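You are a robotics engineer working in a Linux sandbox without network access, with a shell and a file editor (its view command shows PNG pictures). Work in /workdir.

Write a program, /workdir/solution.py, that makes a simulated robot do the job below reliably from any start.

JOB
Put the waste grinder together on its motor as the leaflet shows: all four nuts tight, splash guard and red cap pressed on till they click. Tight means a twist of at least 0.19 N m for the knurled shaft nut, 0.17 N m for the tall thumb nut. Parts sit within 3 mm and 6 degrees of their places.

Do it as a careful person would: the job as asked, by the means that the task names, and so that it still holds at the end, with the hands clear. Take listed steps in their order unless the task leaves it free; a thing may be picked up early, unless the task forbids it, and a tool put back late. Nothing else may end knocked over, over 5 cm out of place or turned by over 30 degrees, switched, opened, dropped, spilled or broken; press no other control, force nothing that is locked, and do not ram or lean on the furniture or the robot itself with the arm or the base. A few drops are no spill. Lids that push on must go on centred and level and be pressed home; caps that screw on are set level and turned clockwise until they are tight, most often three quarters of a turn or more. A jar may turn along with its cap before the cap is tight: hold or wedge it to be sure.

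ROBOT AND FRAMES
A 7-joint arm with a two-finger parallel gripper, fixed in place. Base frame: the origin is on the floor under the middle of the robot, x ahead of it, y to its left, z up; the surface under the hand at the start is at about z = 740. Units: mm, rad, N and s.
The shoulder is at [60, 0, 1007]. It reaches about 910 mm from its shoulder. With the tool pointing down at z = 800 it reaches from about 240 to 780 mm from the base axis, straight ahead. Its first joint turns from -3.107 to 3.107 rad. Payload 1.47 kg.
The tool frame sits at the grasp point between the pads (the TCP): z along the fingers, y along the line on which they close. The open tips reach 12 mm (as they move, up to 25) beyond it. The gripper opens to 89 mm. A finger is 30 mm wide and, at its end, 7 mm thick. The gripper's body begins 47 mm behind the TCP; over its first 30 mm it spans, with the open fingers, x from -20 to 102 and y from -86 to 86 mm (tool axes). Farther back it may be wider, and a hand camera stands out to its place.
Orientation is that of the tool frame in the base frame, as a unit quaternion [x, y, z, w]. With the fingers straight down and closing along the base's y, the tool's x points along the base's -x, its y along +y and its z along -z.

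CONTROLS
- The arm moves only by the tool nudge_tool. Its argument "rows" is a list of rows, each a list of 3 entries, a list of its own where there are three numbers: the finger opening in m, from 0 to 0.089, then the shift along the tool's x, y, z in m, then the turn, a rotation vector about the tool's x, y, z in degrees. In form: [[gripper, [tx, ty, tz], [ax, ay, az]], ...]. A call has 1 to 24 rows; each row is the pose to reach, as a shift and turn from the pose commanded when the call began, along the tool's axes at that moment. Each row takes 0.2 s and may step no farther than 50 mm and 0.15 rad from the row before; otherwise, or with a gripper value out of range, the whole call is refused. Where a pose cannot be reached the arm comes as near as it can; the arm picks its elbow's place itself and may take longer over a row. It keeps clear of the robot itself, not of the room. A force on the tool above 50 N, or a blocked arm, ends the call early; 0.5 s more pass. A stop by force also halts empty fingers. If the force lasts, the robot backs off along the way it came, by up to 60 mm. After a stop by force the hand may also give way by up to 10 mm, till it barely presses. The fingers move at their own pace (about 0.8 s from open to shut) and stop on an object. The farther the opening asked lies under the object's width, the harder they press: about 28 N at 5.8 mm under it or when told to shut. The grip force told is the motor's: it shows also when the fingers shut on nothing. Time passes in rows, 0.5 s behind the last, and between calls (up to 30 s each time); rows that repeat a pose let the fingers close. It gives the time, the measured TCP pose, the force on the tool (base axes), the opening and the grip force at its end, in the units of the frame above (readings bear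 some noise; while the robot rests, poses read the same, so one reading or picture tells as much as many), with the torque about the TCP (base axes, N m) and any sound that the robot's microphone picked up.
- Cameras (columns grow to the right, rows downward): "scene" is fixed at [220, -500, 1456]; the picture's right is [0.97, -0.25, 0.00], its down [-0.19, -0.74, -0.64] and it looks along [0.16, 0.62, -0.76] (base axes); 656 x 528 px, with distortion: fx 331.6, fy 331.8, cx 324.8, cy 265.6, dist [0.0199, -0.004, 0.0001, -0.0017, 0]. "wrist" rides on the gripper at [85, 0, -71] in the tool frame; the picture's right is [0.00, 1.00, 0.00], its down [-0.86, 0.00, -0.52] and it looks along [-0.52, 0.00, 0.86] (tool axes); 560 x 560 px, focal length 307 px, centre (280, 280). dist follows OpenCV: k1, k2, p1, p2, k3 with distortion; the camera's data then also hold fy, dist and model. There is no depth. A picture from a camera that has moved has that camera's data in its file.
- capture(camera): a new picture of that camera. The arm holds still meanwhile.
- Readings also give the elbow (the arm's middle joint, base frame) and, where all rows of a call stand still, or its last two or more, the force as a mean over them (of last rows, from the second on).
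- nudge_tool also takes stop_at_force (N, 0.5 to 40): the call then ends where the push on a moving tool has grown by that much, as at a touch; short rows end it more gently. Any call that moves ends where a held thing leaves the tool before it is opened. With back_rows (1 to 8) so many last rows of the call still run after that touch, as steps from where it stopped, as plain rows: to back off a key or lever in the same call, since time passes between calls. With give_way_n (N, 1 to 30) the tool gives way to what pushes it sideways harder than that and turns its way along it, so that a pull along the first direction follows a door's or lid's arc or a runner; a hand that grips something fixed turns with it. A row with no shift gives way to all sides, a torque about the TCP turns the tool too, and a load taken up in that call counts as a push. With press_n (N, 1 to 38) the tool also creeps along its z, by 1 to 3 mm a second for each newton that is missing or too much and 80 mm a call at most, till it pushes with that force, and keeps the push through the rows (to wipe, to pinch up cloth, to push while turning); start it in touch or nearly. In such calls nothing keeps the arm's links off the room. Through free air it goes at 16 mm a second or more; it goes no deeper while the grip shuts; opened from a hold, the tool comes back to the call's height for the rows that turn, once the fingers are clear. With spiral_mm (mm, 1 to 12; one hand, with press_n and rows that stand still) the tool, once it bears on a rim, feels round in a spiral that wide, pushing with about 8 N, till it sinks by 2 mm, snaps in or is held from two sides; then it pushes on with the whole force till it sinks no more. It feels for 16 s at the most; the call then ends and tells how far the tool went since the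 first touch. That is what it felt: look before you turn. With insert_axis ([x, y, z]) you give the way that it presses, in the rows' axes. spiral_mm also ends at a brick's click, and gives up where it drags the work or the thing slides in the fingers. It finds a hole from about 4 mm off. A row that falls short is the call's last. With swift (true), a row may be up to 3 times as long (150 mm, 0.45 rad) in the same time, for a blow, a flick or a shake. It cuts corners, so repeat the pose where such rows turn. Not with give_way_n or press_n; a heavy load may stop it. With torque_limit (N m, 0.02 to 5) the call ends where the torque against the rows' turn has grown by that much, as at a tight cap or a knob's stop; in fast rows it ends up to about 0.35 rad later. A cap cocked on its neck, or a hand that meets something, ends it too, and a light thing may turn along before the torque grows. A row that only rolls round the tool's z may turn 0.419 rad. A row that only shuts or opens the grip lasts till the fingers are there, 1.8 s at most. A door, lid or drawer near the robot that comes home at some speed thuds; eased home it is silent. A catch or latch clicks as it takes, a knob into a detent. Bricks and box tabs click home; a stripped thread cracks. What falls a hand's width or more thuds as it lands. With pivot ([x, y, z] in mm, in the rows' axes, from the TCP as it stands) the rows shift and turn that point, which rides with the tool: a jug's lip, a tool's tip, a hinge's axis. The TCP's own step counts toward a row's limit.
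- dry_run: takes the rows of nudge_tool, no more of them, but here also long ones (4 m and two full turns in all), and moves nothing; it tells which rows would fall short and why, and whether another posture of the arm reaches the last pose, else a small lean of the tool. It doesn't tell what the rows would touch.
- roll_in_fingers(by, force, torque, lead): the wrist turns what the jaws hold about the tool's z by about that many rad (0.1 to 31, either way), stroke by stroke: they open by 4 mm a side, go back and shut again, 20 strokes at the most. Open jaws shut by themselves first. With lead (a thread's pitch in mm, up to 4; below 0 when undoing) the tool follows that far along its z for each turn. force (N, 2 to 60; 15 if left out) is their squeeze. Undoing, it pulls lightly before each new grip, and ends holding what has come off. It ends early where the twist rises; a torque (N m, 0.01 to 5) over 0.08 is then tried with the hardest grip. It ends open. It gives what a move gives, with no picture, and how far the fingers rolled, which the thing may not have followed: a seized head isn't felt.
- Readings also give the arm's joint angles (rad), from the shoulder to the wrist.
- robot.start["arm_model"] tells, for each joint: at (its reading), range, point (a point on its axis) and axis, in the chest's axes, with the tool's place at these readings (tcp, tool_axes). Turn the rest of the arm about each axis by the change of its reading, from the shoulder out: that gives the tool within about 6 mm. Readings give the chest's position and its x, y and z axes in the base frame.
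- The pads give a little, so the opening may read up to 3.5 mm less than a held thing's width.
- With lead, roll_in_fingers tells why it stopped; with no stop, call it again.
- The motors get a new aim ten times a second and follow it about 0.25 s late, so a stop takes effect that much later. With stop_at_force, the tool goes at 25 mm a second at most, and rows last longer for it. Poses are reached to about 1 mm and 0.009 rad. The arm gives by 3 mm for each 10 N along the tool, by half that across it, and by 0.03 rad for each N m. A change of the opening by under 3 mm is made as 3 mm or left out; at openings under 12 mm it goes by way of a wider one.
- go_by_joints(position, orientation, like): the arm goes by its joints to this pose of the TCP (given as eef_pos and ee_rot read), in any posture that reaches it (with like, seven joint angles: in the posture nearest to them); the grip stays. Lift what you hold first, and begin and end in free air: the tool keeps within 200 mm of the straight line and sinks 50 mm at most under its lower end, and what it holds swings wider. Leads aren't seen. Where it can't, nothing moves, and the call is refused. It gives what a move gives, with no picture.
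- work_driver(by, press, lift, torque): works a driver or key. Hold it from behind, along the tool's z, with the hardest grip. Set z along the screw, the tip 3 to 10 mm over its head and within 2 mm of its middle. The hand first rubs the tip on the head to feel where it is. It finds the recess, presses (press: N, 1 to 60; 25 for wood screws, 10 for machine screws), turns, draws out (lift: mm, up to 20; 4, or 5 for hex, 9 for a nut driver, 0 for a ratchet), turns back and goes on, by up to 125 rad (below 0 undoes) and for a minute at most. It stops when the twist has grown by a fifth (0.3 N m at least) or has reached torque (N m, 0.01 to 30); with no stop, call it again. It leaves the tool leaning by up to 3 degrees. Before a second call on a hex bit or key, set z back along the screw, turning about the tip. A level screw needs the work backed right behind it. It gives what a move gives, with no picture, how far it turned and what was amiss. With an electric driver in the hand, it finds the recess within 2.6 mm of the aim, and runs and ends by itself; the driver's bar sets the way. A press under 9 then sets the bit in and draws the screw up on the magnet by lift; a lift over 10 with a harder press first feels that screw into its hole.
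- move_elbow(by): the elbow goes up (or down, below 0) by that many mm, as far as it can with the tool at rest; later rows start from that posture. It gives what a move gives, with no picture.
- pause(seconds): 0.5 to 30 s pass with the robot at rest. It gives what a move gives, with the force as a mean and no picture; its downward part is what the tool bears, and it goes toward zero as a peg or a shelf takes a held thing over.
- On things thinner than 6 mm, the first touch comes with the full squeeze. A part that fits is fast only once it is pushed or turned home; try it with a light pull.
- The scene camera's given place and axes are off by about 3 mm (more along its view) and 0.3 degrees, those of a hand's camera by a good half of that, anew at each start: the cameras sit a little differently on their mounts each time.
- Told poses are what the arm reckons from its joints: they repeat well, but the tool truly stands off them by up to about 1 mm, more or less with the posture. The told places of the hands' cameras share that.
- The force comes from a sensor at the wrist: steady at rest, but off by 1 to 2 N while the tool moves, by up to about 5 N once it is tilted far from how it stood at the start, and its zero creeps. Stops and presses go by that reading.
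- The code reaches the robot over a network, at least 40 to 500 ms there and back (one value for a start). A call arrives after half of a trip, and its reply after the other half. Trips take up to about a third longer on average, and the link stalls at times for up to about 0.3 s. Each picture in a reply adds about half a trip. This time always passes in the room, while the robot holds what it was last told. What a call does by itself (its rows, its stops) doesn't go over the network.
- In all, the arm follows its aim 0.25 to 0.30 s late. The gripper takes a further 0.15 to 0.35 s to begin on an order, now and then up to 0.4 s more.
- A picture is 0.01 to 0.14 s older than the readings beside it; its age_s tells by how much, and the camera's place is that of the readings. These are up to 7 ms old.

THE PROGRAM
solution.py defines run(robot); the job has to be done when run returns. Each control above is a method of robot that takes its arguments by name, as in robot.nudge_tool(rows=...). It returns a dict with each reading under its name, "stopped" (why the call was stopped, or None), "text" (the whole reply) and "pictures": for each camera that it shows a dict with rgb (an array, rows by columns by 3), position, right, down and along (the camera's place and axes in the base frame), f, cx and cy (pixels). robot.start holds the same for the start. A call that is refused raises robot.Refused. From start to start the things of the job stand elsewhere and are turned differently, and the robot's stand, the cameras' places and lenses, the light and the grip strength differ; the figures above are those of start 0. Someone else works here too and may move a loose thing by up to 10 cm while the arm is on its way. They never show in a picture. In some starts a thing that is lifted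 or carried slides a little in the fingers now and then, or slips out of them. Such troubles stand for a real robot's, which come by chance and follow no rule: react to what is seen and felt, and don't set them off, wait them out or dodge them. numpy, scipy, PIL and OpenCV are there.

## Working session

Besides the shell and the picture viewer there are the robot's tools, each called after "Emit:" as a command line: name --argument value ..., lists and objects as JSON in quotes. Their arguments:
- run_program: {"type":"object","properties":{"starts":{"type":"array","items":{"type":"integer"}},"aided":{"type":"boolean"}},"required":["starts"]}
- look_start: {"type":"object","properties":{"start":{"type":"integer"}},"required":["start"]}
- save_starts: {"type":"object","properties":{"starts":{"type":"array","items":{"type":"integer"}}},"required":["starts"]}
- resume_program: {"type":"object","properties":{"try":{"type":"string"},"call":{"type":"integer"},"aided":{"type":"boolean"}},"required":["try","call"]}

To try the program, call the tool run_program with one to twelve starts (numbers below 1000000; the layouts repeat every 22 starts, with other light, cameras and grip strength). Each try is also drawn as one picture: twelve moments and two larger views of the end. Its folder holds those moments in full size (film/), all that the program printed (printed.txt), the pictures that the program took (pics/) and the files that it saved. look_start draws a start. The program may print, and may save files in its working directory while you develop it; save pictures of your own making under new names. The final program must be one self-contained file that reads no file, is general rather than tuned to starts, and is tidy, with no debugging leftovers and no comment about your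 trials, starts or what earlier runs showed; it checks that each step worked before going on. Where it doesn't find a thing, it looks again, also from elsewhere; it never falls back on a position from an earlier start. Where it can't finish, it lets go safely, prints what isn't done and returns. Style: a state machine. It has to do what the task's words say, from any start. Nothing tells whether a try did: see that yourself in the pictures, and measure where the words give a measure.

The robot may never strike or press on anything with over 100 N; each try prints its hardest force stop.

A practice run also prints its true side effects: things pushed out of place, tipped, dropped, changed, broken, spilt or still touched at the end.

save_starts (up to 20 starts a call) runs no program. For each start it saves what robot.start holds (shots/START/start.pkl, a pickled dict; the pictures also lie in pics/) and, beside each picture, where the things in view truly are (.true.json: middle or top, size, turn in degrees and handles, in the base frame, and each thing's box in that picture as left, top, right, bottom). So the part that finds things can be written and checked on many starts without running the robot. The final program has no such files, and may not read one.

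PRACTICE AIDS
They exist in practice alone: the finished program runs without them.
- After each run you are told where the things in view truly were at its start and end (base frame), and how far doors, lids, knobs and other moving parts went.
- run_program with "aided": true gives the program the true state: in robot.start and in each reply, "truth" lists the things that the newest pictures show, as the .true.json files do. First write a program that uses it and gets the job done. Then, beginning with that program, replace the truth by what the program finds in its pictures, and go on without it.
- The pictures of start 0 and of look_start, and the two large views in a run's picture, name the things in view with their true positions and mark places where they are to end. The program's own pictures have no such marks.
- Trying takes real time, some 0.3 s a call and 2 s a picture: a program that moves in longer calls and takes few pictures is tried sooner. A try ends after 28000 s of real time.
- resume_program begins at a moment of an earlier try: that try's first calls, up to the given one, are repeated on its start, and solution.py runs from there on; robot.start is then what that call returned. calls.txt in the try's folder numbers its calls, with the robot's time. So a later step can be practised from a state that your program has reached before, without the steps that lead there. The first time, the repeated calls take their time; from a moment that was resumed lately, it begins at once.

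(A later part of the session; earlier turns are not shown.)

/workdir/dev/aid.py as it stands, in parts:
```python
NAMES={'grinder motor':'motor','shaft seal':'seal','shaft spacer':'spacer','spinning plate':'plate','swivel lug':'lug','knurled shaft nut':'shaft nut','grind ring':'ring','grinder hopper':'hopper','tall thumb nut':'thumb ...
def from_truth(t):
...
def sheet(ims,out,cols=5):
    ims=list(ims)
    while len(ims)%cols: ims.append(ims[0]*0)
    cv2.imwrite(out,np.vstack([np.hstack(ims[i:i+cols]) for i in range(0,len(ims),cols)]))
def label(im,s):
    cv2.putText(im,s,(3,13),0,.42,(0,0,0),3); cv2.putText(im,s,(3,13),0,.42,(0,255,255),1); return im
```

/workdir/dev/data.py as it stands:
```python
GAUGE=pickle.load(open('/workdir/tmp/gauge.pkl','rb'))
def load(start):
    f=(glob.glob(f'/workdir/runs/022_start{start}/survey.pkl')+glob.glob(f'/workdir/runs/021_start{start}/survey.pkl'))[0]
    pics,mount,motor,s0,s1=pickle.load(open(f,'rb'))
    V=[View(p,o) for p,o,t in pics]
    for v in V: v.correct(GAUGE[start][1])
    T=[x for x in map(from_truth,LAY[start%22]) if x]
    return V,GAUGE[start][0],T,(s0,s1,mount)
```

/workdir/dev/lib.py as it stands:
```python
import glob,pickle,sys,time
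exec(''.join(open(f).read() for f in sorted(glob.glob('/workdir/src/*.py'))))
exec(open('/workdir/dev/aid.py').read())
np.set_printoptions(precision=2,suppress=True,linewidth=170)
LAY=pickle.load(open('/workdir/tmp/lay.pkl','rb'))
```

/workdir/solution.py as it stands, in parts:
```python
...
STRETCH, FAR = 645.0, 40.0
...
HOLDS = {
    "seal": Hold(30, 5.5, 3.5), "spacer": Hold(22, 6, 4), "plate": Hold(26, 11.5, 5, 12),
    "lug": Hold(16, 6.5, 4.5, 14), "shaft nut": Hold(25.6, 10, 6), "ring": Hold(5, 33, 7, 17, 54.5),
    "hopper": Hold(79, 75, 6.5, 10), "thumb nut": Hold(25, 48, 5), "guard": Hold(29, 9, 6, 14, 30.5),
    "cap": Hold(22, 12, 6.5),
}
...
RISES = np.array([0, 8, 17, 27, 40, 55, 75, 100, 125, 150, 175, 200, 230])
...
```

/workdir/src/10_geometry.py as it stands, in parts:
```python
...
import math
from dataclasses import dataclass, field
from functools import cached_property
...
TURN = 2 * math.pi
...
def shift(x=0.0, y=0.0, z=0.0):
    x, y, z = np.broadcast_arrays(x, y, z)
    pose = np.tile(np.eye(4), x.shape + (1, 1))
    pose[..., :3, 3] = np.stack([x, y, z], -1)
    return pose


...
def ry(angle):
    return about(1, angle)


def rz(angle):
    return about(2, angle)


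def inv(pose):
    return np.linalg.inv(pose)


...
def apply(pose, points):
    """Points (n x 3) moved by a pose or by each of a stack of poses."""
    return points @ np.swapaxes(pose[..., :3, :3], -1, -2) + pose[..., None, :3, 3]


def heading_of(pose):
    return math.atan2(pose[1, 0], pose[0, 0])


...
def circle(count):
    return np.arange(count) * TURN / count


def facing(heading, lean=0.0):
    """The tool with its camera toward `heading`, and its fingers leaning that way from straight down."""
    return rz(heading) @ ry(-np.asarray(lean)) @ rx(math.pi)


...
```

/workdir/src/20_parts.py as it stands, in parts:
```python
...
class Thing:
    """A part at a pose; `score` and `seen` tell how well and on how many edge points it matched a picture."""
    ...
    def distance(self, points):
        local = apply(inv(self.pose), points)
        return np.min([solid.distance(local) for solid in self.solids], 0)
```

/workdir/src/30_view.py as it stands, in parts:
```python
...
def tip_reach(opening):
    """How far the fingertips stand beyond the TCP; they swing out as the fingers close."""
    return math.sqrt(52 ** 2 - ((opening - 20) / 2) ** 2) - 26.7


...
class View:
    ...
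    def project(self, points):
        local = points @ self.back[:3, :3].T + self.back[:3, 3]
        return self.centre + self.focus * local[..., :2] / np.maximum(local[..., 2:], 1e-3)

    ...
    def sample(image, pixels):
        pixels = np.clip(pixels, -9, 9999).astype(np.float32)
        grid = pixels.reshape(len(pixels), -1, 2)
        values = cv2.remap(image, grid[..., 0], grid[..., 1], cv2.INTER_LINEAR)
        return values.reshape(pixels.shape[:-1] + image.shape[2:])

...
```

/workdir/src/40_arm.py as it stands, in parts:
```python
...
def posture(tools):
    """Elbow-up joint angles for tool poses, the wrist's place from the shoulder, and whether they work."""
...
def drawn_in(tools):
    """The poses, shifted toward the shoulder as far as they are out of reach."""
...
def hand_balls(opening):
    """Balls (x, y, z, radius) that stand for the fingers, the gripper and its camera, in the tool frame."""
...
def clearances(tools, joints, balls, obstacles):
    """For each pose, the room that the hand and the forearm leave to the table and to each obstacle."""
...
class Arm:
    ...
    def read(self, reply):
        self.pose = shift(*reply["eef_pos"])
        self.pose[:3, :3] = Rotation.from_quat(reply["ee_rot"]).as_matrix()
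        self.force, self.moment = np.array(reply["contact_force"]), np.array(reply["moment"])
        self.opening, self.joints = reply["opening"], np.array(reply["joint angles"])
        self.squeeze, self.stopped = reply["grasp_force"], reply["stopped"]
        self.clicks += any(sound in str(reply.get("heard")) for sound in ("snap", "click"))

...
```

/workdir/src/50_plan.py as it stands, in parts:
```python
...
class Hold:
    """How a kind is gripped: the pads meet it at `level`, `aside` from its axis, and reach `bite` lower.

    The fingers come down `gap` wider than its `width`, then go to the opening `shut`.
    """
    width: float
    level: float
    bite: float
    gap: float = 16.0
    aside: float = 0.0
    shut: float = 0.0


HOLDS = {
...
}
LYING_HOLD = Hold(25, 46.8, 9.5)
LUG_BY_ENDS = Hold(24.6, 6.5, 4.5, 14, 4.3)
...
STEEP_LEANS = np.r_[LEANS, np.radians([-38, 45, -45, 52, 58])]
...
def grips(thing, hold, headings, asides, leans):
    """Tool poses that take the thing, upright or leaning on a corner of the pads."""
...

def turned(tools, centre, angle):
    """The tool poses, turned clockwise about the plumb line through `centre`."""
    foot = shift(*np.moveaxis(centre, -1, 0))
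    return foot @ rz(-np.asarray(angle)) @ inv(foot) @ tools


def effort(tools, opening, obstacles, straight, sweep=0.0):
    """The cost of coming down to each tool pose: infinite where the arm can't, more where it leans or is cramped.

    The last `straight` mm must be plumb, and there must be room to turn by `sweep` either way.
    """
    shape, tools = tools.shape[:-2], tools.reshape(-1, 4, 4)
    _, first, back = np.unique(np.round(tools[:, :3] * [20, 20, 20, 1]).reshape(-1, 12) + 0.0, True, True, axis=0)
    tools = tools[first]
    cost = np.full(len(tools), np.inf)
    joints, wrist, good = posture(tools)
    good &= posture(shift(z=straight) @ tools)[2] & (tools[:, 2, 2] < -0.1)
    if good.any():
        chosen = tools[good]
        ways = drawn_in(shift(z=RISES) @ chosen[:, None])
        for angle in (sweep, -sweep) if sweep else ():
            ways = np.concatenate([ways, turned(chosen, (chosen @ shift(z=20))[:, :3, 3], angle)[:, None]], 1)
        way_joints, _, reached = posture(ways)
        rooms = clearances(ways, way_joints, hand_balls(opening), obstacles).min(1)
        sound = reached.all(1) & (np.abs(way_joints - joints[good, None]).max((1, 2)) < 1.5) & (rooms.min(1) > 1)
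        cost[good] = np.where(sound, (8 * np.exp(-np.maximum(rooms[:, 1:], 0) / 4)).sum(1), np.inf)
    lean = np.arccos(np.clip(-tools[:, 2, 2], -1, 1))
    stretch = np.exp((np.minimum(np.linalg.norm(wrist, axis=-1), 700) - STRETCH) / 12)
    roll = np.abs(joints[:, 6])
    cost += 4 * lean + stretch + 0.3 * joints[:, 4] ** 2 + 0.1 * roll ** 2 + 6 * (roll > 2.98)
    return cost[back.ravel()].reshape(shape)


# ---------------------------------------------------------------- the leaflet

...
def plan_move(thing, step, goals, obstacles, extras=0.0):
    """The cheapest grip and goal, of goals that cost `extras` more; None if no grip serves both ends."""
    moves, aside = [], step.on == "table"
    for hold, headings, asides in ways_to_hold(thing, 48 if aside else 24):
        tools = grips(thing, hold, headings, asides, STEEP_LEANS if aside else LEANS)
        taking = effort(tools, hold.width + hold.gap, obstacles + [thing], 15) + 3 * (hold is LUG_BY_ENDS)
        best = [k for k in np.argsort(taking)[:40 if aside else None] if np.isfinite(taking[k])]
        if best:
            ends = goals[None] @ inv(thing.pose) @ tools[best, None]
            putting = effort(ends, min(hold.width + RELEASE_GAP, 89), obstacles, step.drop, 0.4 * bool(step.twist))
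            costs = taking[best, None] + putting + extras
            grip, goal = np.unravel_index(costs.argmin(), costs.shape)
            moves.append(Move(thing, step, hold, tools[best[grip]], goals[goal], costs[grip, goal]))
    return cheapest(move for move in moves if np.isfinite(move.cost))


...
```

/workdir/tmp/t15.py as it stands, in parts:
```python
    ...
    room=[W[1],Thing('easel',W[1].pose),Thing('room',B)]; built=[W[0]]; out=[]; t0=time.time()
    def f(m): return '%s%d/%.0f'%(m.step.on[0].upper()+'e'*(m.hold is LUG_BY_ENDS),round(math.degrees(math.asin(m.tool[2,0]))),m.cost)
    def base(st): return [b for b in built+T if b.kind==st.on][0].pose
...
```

```bash
cd /workdir && cat > tmp/t17.py <<'E'
exec(open('/workdir/dev/lib.py').read())
s,k=23,'spacer'
W=pickle.load(open(f'tmp/world{s}.pkl','rb')); B=W[0].pose
T=[x for x in map(from_truth,LAY[s%22]) if x and x.kind not in('thumb nut','motor','holder')]+[w for w in W if w.kind in('thumb nut','holder') and w.score>.4]
obs=T+[W[0],W[1],Thing('easel',W[1].pose),Thing('room',B)]
t=[x for x in T if x.kind==k][0]; h=HOLDS[k]; names=['table','column']+[o.kind for o in obs]
for gap in(16,10):
  G=grips(t,h,circle(180),[0],np.radians(np.arange(30,66,2)))
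  j,w,g=posture(G); G=G[g]; j=j[g]; w=w[g]
  balls=hand_balls(h.width+gap); ways=drawn_in(shift(z=RISES)@G[:,None]); wj,_,re=posture(ways); R=clearances(ways,wj,balls,obs); r=R.min(1)
  for n in np.argsort(-r[:,2:].min(1))[:6]:
    o=np.argsort(r[n])[:3]; q=[q for q in o if q>1][0]; ob=obs[q-2]; m=R[n,:,q].argmin()
    P=apply(ways[n,m],balls[:,:3]); b=(ob.distance(P)-balls[:,3]).argmin()
    print('   head %d lean %d'%(math.degrees(heading_of(inv(B)@G[n]@ry(0))),math.degrees(math.asin(G[n,2,0]))),'str %d q5 %.1f'%(np.linalg.norm(w[n]),j[n,4]),posture(shift(z=15)@G[n])[2],[(names[q],round(r[n,q],1)) for q in o],balls[b],apply(inv(B),P[[b]])[0].round(),R[n,:8,q].round())
E
python tmp/t17.py | sed 's/np.float64//g' | cut -c1-260
```

```text
   head -38 lean 50 str 643 q5 -1.0 True [('motor', (-0.2)), ('table', (2.5)), ('spacer', (8.0))] [  7.  45. -48.  17.] [ 99.  24. 106.] [ 1.  7.  7.  4. -0.  1.  9. 17.]
   head -38 lean 48 str 644 q5 -1.0 True [('motor', (-0.4)), ('table', (2.5)), ('spacer', (8.0))] [  7.  45. -48.  17.] [101.  22. 107.] [ 3.  7.  6.  2. -0.  2. 10. 18.]
   head -40 lean 54 str 644 q5 -1.1 True [('motor', (-0.8)), ('table', (2.5)), ('spacer', (8.0))] [  14.   33. -118.   24.] [ 64.  72. 110.] [-1.  6. 11.  9.  3.  3. 11. 18.]
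   head -38 lean 52 str 641 q5 -1.1 True [('motor', (-0.9)), ('table', (2.5)), ('spacer', (8.0))] [  14.   33. -118.   24.] [ 65.  66. 113.] [-1.  6.  7.  6.  0.  1.  9. 17.]
   head -36 lean 45 str 642 q5 -0.9 True [('motor', (-1.5)), ('table', (2.5)), ('spacer', (8.0))] [  7.  45. -48.  17.] [103.  19. 109.] [ 3.  3.  2. -1. -2. -0.  8. 17.]
   head -40 lean 56 str 643 q5 -1.2 True [('motor', (-1.7)), ('table', (2.4)), ('hopper', (7.4))] [  14.   33. -118.   24.] [ 62.  74. 106.] [-2.  4. 11. 10.  4.  4. 11. 18.]
   head -38 lean 48 str 644 q5 -1.0 True [('table', (2.2)), ('motor', (2.6)), ('spacer', (5.0))] [  7.  42. -48.  17.] [102.  25. 107.] [ 3.  7.  7.  5.  3.  4. 12. 20.]
   head -36 lean 45 str 642 q5 -0.9 True [('motor', (1.4)), ('table', (2.2)), ('spacer', (5.0))] [  7.  42. -48.  17.] [104.  21. 109.] [ 3.  3.  3.  2.  1.  2. 11. 20.]
   head -36 lean 48 str 640 q5 -1.0 True [('motor', (1.2)), ('table', (2.2)), ('spacer', (5.0))] [  7.  42. -48.  17.] [103.  23. 107.] [ 3.  3.  3.  3.  1.  3. 10. 19.]
   head -38 lean 50 str 643 q5 -1.0 True [('motor', (1.1)), ('table', (2.2)), ('spacer', (5.0))] [ -14.   33. -118.   24.] [54. 75. 95.] [ 1.  7.  7.  6.  3.  4. 11. 20.]
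   head -36 lean 44 str 644 q5 -0.9 True [('motor', (0.8)), ('table', (2.2)), ('spacer', (5.0))] [  7.  43. -62.  17.] [ 98.  25. 107.] [ 3.  3.  3.  1.  2.  2. 11. 20.]
   head -36 lean 50 str 639 q5 -1.1 True [('motor', (0.4)), ('table', (2.2)), ('spacer', (5.0))] [ -14.   33. -118.   24.] [53. 71. 95.] [ 0.  3.  3.  4.  1.  2.  9. 18.]
```

```bash
cd /workdir && python - <<'E'
p='/workdir/src/50_plan.py'; s=open(p).read()
a=s.index('LYING_HOLD ='); b=s.index('def turned')
s=s[:a]+'''LYING_HOLDS = [Hold(25, 46.8, 9.5)] + [Hold(25, 46.8, 5, 11, roll=roll) for roll in (0, 0.26, -0.26)]
LUG_BY_ENDS = Hold(24.6, 6.5, 4.5, 14, 4.3)
GUARD_PRESS = Hold(70, 14.7, 0.01, 0)
LEANS = np.radians([0, 8, -8, 16, -16, 23, -23, 30, -30, 38])
ALL_LEANS = np.radians(np.arange(-46, 61, 2))
RISES = np.array([0, 8, 17, 27, 40, 55, 75, 100, 125, 150, 175, 200, 230])
RELEASE_GAP = 10.0


def ways_to_hold(thing, thorough):
    """Each hold for the thing, with the headings and side steps at which it applies."""
    hold, along, across = HOLDS[thing.kind], thing.heading + circle(2), thing.heading + TURN / 4
    if thing.lying:
        return [(hold, along, [0]) for hold in LYING_HOLDS]
    if thing.kind == "lug":
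        return [(hold, along, [0]), (LUG_BY_ENDS, [across], [-LUG_BY_ENDS.aside]),
                (LUG_BY_ENDS, [across + math.pi], [LUG_BY_ENDS.aside])]
    if thorough:
        return [(replace(hold, gap=10), circle(180), {hold.aside, -hold.aside})]
    return [(hold, thing.heading + circle(24), {hold.aside, -hold.aside})]


def grips(thing, hold, headings, asides, leans):
    """Tool poses that take the thing, upright or leaning on a corner of the pads."""
    heading, lean, aside = (each.ravel() for each in np.meshgrid(headings, leans, list(asides)))
    slope, side = np.tan(np.abs(lean)) + 1e-9, np.where(lean < 0, -1, 1)
    behind = (np.minimum(30 * np.cos(lean), hold.bite / slope) - hold.bite * slope) / 2
    corner = shift(*(thing.pose @ shift(z=hold.level))[:3, 3]) @ rz(heading) @ shift(-side * behind, aside, -hold.bite)
    tools = corner @ facing(0, lean) @ shift(15 * side, 0, -tip_reach(hold.width))
    return thing.pose @ rz(hold.roll) @ inv(thing.pose) @ tools


'''+s[b:]
s=s.replace('''    The fingers come down `gap` wider than its `width`, then go to the opening `shut`.''','''    The fingers come down `gap` wider than its `width`, rolled by `roll` round its axis, and go to the opening `shut`.''')
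s=s.replace('''    shut: float = 0.0
''','''    shut: float = 0.0
    roll: float = 0.0
''')
a=s.index('    tools = tools[first]'); b=s.index('# ---------------------------------------------------------------- the leaflet')
s=s[:a]+'''    tools, balls = tools[first], hand_balls(opening)
    joints, wrist, good = posture(tools)
    good &= posture(shift(z=straight) @ tools)[2] & (tools[:, 2, 2] < -0.1)
    lean, roll = np.arccos(np.clip(-tools[:, 2, 2], -1, 1)), np.abs(joints[:, 6])
    stretch = np.exp((np.minimum(np.linalg.norm(wrist, axis=-1), 700) - STRETCH) / 12)
    strain = 4 * lean + stretch + 0.3 * joints[:, 4] ** 2 + 0.1 * roll ** 2 + 6 * (roll > 2.98)
    rough, cost = np.full((2, len(tools)), np.inf)
    rough[good] = strain[good] + cramp(clearances(tools[good], joints[good], balls, obstacles))
    best = np.argsort(rough)[:min(500, np.isfinite(rough).sum())]
    ways = drawn_in(shift(z=RISES) @ tools[best, None])
    for angle in (sweep, -sweep) if sweep else ():
        ways = np.concatenate([ways, turned(tools[best], (tools[best] @ shift(z=20))[:, :3, 3], angle)[:, None]], 1)
    way_joints, _, reached = posture(ways)
    smooth = reached.all(1) & np.all(np.abs(way_joints - joints[best, None]) < 1.5, (1, 2))
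    cost[best] = np.where(smooth, strain[best] + cramp(clearances(ways, way_joints, balls, obstacles).min(1)), np.inf)
    return cost[back.ravel()].reshape(shape)


def cramp(rooms):
    """The cost of leaving so little room to the obstacles; the first of them is the table."""
    return np.where(rooms.min(-1) > 1, (8 * np.exp(-np.maximum(rooms[..., 1:], 0) / 4)).sum(-1), np.inf)


'''+s[b:]
s=s.replace('''    for hold, headings, asides in ways_to_hold(thing, 48 if aside else 24):
        tools = grips(thing, hold, headings, asides, STEEP_LEANS if aside else LEANS)''','''    for hold, headings, asides in ways_to_hold(thing, aside):
        tools = grips(thing, hold, headings, asides, ALL_LEANS if aside else LEANS)''').replace('[:40 if aside else None]','[:24 if aside else None]')
open(p,'w').write(s)
p='/workdir/src/10_geometry.py'; s=open(p).read()
s=s.replace('import dataclass, field','import dataclass, field, replace')
open(p,'w').write(s)
p='/workdir/tmp/t15.py'; s=open(p).read()
s=s.replace("'e'*(m.hold is LUG_BY_ENDS)","'e'*(m.hold is LUG_BY_ENDS)+'r'*bool(m.hold.roll)")
open(p,'w').write(s)
E
export OMP_NUM_THREADS=1 OPENBLAS_NUM_THREADS=1; python tmp/t15.py $(seq 22 32) > tmp/o1 & python tmp/t15.py $(seq 33 42) > tmp/o2; wait; cat tmp/o1 tmp/o2
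```

```text
0 thu:H23/8 thu:H23/8 thu:H23/8 22s
1 spa:T48/6,M8/6 rin:M23/10 thu:H23/8,M16/4 thu:H-16/8 thu:-- 11s
2 thu:H23/8 thu:H38/8 thu:H38/8 22s
3 thu:H23/8 thu:H-8/8 16s
4 lug:P-23/18 thu:H23/8 thu:Hr-7/11 thu:Hr-30/15 14s
5 sha:M16/6 rin:M38/12 thu:H23/8,M16/4 thu:H0/9 thu:H-23/10 13s
6 thu:H-30/8 thu:H0/9 thu:Hr36/11 17s
7 lug:P0/10 hop:M16/5 thu:H30/8 thu:H23/8 thu:H-23/8 cap:H-16/7 23s
8 thu:H0/8 thu:H0/8 thu:T0/-8,H-8/9 24s
9 thu:H0/8 thu:H0/8 thu:H0/11 cap:H-16/6 16s
10 thu:H0/8 thu:H0/9 thu:Tr-10/-3,H-8/8 cap:H-16/6 17s
11 hop:M38/9 thu:H23/8,M16/4 thu:H23/8 thu:H0/10 15s
12 thu:H38/8 thu:H0/11 thu:Hr0/14 16s
13 thu:H0/9 thu:Hr0/12 thu:H0/14 14s
14 thu:H23/8 thu:H0/8 thu:T-2/-8,H-8/9 cap:H-16/7 20s
15 lug:P-8/14 lug:T-6/-5,P0/7 thu:H-8/8 thu:T8/-1,H23/7 thu:Tr-29/1,H23/7 cap:H-23/8 23s
16 hop:M16/5 thu:H-23/8 thu:H0/9 thu:Hr0/12 cap:H-16/7 13s
17 lug:P8/9 thu:H23/7 thu:H23/8 thu:H38/10 21s
18 spa:M-23/10 lug:P-16/9 thu:H23/8 thu:H23/8 thu:Hr-29/11 19s
19 spa:M8/10 thu:H23/8 thu:H23/9 thu:Hr-15/13 15s
20 lug:Te-6/4,P0/7 thu:H23/8 thu:H0/9 thu:Hr-15/11 19s
```

```bash
cd /workdir && cat > tmp/t18.py <<'E'
exec(open('/workdir/dev/lib.py').read()); exec(open('/workdir/dev/data.py').read())
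S={}
for L in range(22):
    B=[from_truth(t) for t in LAY[L] if t['name']=='grinder motor'][0].pose
    for t in LAY[L]:
        if t['name'] not in NAMES and 'leaf' not in t['name']: S.setdefault((t['name'],tuple(t['size'])),set()).add(tuple(apply(inv(B),np.array([t['centre']]))[0].round().astype(int)//2*2))
for k,v in S.items(): print(k,np.array(sorted(v)).tolist()[:8])
ims=[]
for s in (23,27):
    V,M,T,x=load(s); v=V[6]
    y,x=np.meshgrid(np.arange(-280,-620,-.7),np.arange(200,-260,-.7))
    W=apply(M,np.stack([x,y,0*x+15],-1).reshape(-1,3)).reshape(x.shape+(3,))
    im=v.sample(v.rgb,v.project(W))[...,::-1].copy()
    for k in range(-600,200,50): im[(np.abs(y-k)<.4)&(x%10<2)]=(0,255,0) if k!=-400 else (0,0,255); im[(np.abs(x-k)<.4)&(y%10<2)]=(0,255,0) if k else (0,0,255)
    ims.append(label(im,f'{s}'))
sheet(ims,'tmp/a.png',2)
E
python tmp/t18.py
```

```text
('housing seal', (56.0, 56.0, 6.0)) [[-162, -512, 2], [-160, -514, 2], [-160, -426, 2]]
('inlet elbow', (23.0, 38.0, 30.0)) [[-38, -420, 14]]
('resin cartridge', (41.0, 41.0, 111.0)) [[78, -416, 54], [80, -416, 54], [80, -414, 54]]
('sediment cartridge', (41.0, 41.0, 111.0)) [[80, -490, 54]]
```

View /workdir/tmp/a.png

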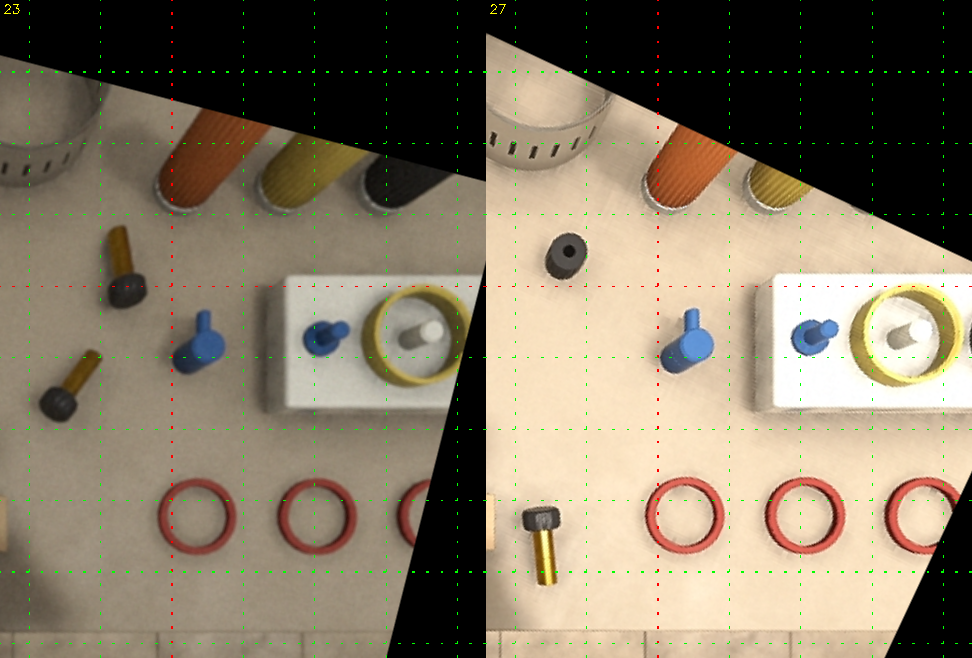

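```bash
cd /workdir; wc -l src/*.py; cat src/10_geometry.py src/20_parts.py
```

```text
  179 src/10_geometry.py
   82 src/20_parts.py
  183 src/30_view.py
  176 src/35_find.py
  158 src/40_arm.py
  170 src/50_plan.py
   73 src/60_hand.py
   49 src/70_look.py
 1070 total
"""Puts the waste grinder together on its motor, in the order of its leaflet.

Lengths are in mm and angles in rad. A pose is a 4 x 4 matrix; most helpers take stacks of them.
The bench frame sits under the motor's axis, with x toward the rear stud and z up.
"""
import math
from dataclasses import dataclass, field, replace
from functools import cached_property
from itertools import islice

import cv2
import numpy as np
from scipy.spatial.transform import Rotation

TABLE = 740.0
TURN = 2 * math.pi


class Trouble(Exception):
    """A step did not work; the state machine looks again and goes on from what it sees."""


# ---------------------------------------------------------------- poses

def unit(v):
    v = np.asarray(v, float)
    return v / np.maximum(np.linalg.norm(v, axis=-1, keepdims=True), 1e-9)


def wrap(angle):
    return (angle + math.pi) % TURN - math.pi


def shift(x=0.0, y=0.0, z=0.0):
    x, y, z = np.broadcast_arrays(x, y, z)
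    pose = np.tile(np.eye(4), x.shape + (1, 1))
    pose[..., :3, 3] = np.stack([x, y, z], -1)
    return pose


def about(axis, angle):
    angle = np.asarray(angle, float)
    i, j = (axis + 1) % 3, (axis + 2) % 3
    pose = np.tile(np.eye(4), angle.shape + (1, 1))
    pose[..., i, i] = pose[..., j, j] = np.cos(angle)
    pose[..., j, i] = np.sin(angle)
    pose[..., i, j] = -np.sin(angle)
    return pose


def rx(angle):
    return about(0, angle)


def ry(angle):
    return about(1, angle)


def rz(angle):
    return about(2, angle)


def inv(pose):
    return np.linalg.inv(pose)


def twist(step):
    """The pose for three shifts and a rotation vector."""
    pose = shift(*step[:3])
    pose[:3, :3] = Rotation.from_rotvec(step[3:]).as_matrix()
    return pose


def untwist(pose):
    return np.r_[pose[:3, 3], Rotation.from_matrix(pose[:3, :3]).as_rotvec()]


def apply(pose, points):
    """Points (n x 3) moved by a pose or by each of a stack of poses."""
    return points @ np.swapaxes(pose[..., :3, :3], -1, -2) + pose[..., None, :3, 3]


def heading_of(pose):
    return math.atan2(pose[1, 0], pose[0, 0])


def tilt_of(pose):
    return math.acos(np.clip(pose[2, 2], -1, 1))


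def apart(a, b):
    """Level distance between two poses."""
    return float(np.linalg.norm(a[:2, 3] - b[:2, 3]))


def circle(count):
    return np.arange(count) * TURN / count


def facing(heading, lean=0.0):
    """The tool with its camera toward `heading`, and its fingers leaning that way from straight down."""
    return rz(heading) @ ry(-np.asarray(lean)) @ rx(math.pi)


# ---------------------------------------------------------------- solids

class Tube:
    """An upright cylinder or cone, with or without a bore."""

    def __init__(self, radius, low, high, bore=0.0, x=0.0, y=0.0, top=None):
        self.radius, self.low, self.high, self.bore = radius, low, high, bore
        self.top = radius if top is None else top
        self.foot = np.array([x, y, 0.0])
        self.middle = np.array([x, y, (low + high) / 2])
        self.size = math.hypot(radius, (high - low) / 2)

    def radius_at(self, z):
        return self.radius + (self.top - self.radius) * (z - self.low) / (self.high - self.low)

    def distance(self, points):
        r = np.hypot(points[..., 0] - self.foot[0], points[..., 1] - self.foot[1])
        z = points[..., 2]
        slope = math.cos(math.atan2(self.top - self.radius, self.high - self.low))
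        side = (r - self.radius_at(np.clip(z, self.low, self.high))) * slope
        if self.bore:
            side = np.maximum(side, self.bore - r)
        end = np.maximum(self.low - z, z - self.high)
        return np.hypot(np.maximum(side, 0), np.maximum(end, 0)) + np.minimum(np.maximum(side, end), 0)

    def edges(self, eye):
        """Points and tangents on the rims, and on the contour as seen from `eye`."""
        rims = [(self.radius, self.low), (self.top, self.high)]
        if self.bore:
            rims += [(self.bore, self.low), (self.bore, self.high)]
        points, tangents = [], []
        for radius, z in rims:
            a = circle(int(np.clip(radius * 3, 12, 100)))
            points.append(self.foot + np.stack([radius * np.cos(a), radius * np.sin(a), z + 0 * a], 1))
            tangents.append(np.stack([-np.sin(a), np.cos(a), 0 * a], 1))
        ray = eye - self.foot
        graze = self.radius_at(ray[2]) / max(math.hypot(ray[0], ray[1]), 1e-6)
        count = int((self.high - self.low) / 2.5)
        if abs(graze) < 1 and count:
            along = (np.arange(count)[:, None] + 0.5) / count
            for side in (1, -1):
                a = math.atan2(ray[1], ray[0]) + side * math.acos(graze)
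                out = np.array([math.cos(a), math.sin(a), 0])
                line = out * (self.top - self.radius) + [0, 0, self.high - self.low]
                points.append(self.foot + out * self.radius + [0, 0, self.low] + along * line)
                tangents.append(np.tile(unit(line), (count, 1)))
        return np.vstack(points), np.vstack(tangents)


class Bar:
    """A box between the given x, y and z limits of its own frame."""

    def __init__(self, xs, ys, zs, frame=np.eye(4)):
        self.low, self.high = np.array([xs, ys, zs], float).T
        self.frame, self.back = frame, inv(frame)
        self.middle = apply(frame, (self.low + self.high)[None] / 2)[0]
        self.size = np.linalg.norm(self.high - self.low) / 2

    def distance(self, points):
        local = points @ self.back[:3, :3].T + self.back[:3, 3]
        out = np.maximum(self.low - local, local - self.high)
        return np.linalg.norm(np.maximum(out, 0), axis=-1) + np.minimum(out.max(-1), 0)

    def edges(self, eye):
        points, tangents = [], []
        span = self.high - self.low
        for axis in range(3):
            count = int(min(span[axis] / 2, 30))
            for corner in ((0, 0), (0, 1), (1, 0), (1, 1)):
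                share = np.zeros((count, 3))
                share[:, axis] = (np.arange(count) + 1) / (count + 1)
                share[:, [(axis + 1) % 3, (axis + 2) % 3]] = corner
                points.append(self.low + share * span)
                tangents.append(np.tile(self.frame[:3, axis], (count, 1)))
        return apply(self.frame, np.vstack(points)), np.vstack(tangents)


# ---------------------------------------------------------------- the parts

EARS = (0.0, math.radians(110), -math.radians(110))
STUD_CIRCLE, PIN_CIRCLE, INLET_CIRCLE, PEG_PITCH = 82.0, 33.0, 66.0, 42.0
FLOOR, RIM, STUD_TOP, SHAFT_TOP = 102.0, 114.0, 135.0, 149.0
STUDS = [(STUD_CIRCLE * math.cos(a), STUD_CIRCLE * math.sin(a)) for a in EARS]

SOLIDS = {
    "motor": [Tube(62, 96, RIM, 59), Tube(59, 0, FLOOR), Tube(6, FLOOR, 135), Tube(3.6, 135, SHAFT_TOP)]
    + [Bar((61, 91), (-8.7, 8.7), (106, RIM), rz(a)) for a in EARS]
    + [Tube(3, RIM, STUD_TOP, 0, x, y) for x, y in STUDS],
    "seal": [Tube(15, 0, 9, 6.3)],
    "spacer": [Tube(11, 0, 10, 6.3)],
    "plate": [Tube(52, 0, 4), Tube(13, 4, 16.5, 6.3)]
    + [Tube(3.2, 4, 16.5, 0, x) for x in (PIN_CIRCLE, -PIN_CIRCLE)],
    "lug": [Tube(8, 0, 11, 4), Bar((6, 16.6), (-5.3, 5.3), (0, 11))],
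    "shaft nut": [Tube(12.8, 0, 16, 4.2)],
    "ring": [Tube(57, 0, 40, 54.2)],
    "hopper": [Tube(62, 0, 34), Tube(62, 34, 66, 36, top=39.5), Tube(39.5, 66, 81.5, 36),
               Tube(11, 50, 54.5, 0, -INLET_CIRCLE), Tube(7.6, 54.5, 70.3, 0, -INLET_CIRCLE)]
    + [Bar((61, 75), (-7.8, 7.8), (0, 5), rz(a)) for a in EARS]
    + [Tube(9.7, 0, 5, 3.8, x, y) for x, y in STUDS],
    "thumb nut": [Tube(7, 0, 40, 3.6), Tube(12.5, 40, 53.6)],
    "guard": [Tube(45, 0, 11.7, 40), Tube(45, 11.7, 14.7, 22)],
    "cap": [Tube(11, 0, 18.6)],
    "holder": [Bar((-62, 62), (-20, 20), (0, 8.5))]
    + [Tube(2.7, 8.5, 22, 0, x) for x in (-PEG_PITCH, 0, PEG_PITCH)],
    "leaflet": [Bar((0, 2), (-210, 210), (0, 310), ry(math.radians(31.5)))],
    "easel": [Bar((35, 195), (-210, 210), (0, 50)), Bar((90, 195), (-210, 210), (0, 140))],
    # The wall and the next job's things, in the bench frame.
    "room": [Bar((-900, 900), (347, 700), (-700, 900)),
             Bar((0, 200), (-900, -428), (0, 310), shift(180) @ ry(math.radians(31.5))),
             Bar((55, 105), (-900, -392), (0, 112)), Bar((-244, 55), (-900, -395), (0, 42))],
}
STOCK = {"hopper": 1, "plate": 1, "ring": 1, "guard": 1, "holder": 1, "thumb nut": 3,
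         "seal": 1, "cap": 1, "shaft nut": 1, "spacer": 1, "lug": 2}
ROUND = ("seal", "spacer", "shaft nut", "ring", "thumb nut", "guard", "cap")
PEGS = shift(np.array([-PEG_PITCH, 0, PEG_PITCH]), 0, 8.5)
LYING = shift(-27, 0, 6.9) @ ry(math.radians(82))


@dataclass(eq=False)
class Thing:
    """A part at a pose; `score` and `seen` tell how well and on how many edge points it matched a picture."""
    kind: str
    pose: np.ndarray
    score: float = 1.0
    seen: int = 0

    @property
    def solids(self):
        return SOLIDS[self.kind]

    @property
    def bounds(self):
        """The middle and the radius of a ball round it."""
        middle = np.mean([solid.middle for solid in self.solids], 0)
        size = max(np.linalg.norm(solid.middle - middle) + solid.size for solid in self.solids)
        return apply(self.pose, middle[None])[0], size

    @property
    def skin(self):
        """Points on its rims and corners."""
        return apply(self.pose, np.vstack([solid.edges(solid.middle)[0][::4] for solid in self.solids]))

    @property
    def lying(self):
        return tilt_of(self.pose) > 0.8

    @property
    def leaning(self):
        return self.lying and abs(tilt_of(self.pose) - tilt_of(LYING)) > 0.1

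    @property
    def heading(self):
        return math.atan2(self.pose[1, 2], self.pose[0, 2]) if self.lying else heading_of(self.pose)

    def distance(self, points):
        local = apply(inv(self.pose), points)
        return np.min([solid.distance(local) for solid in self.solids], 0)
```

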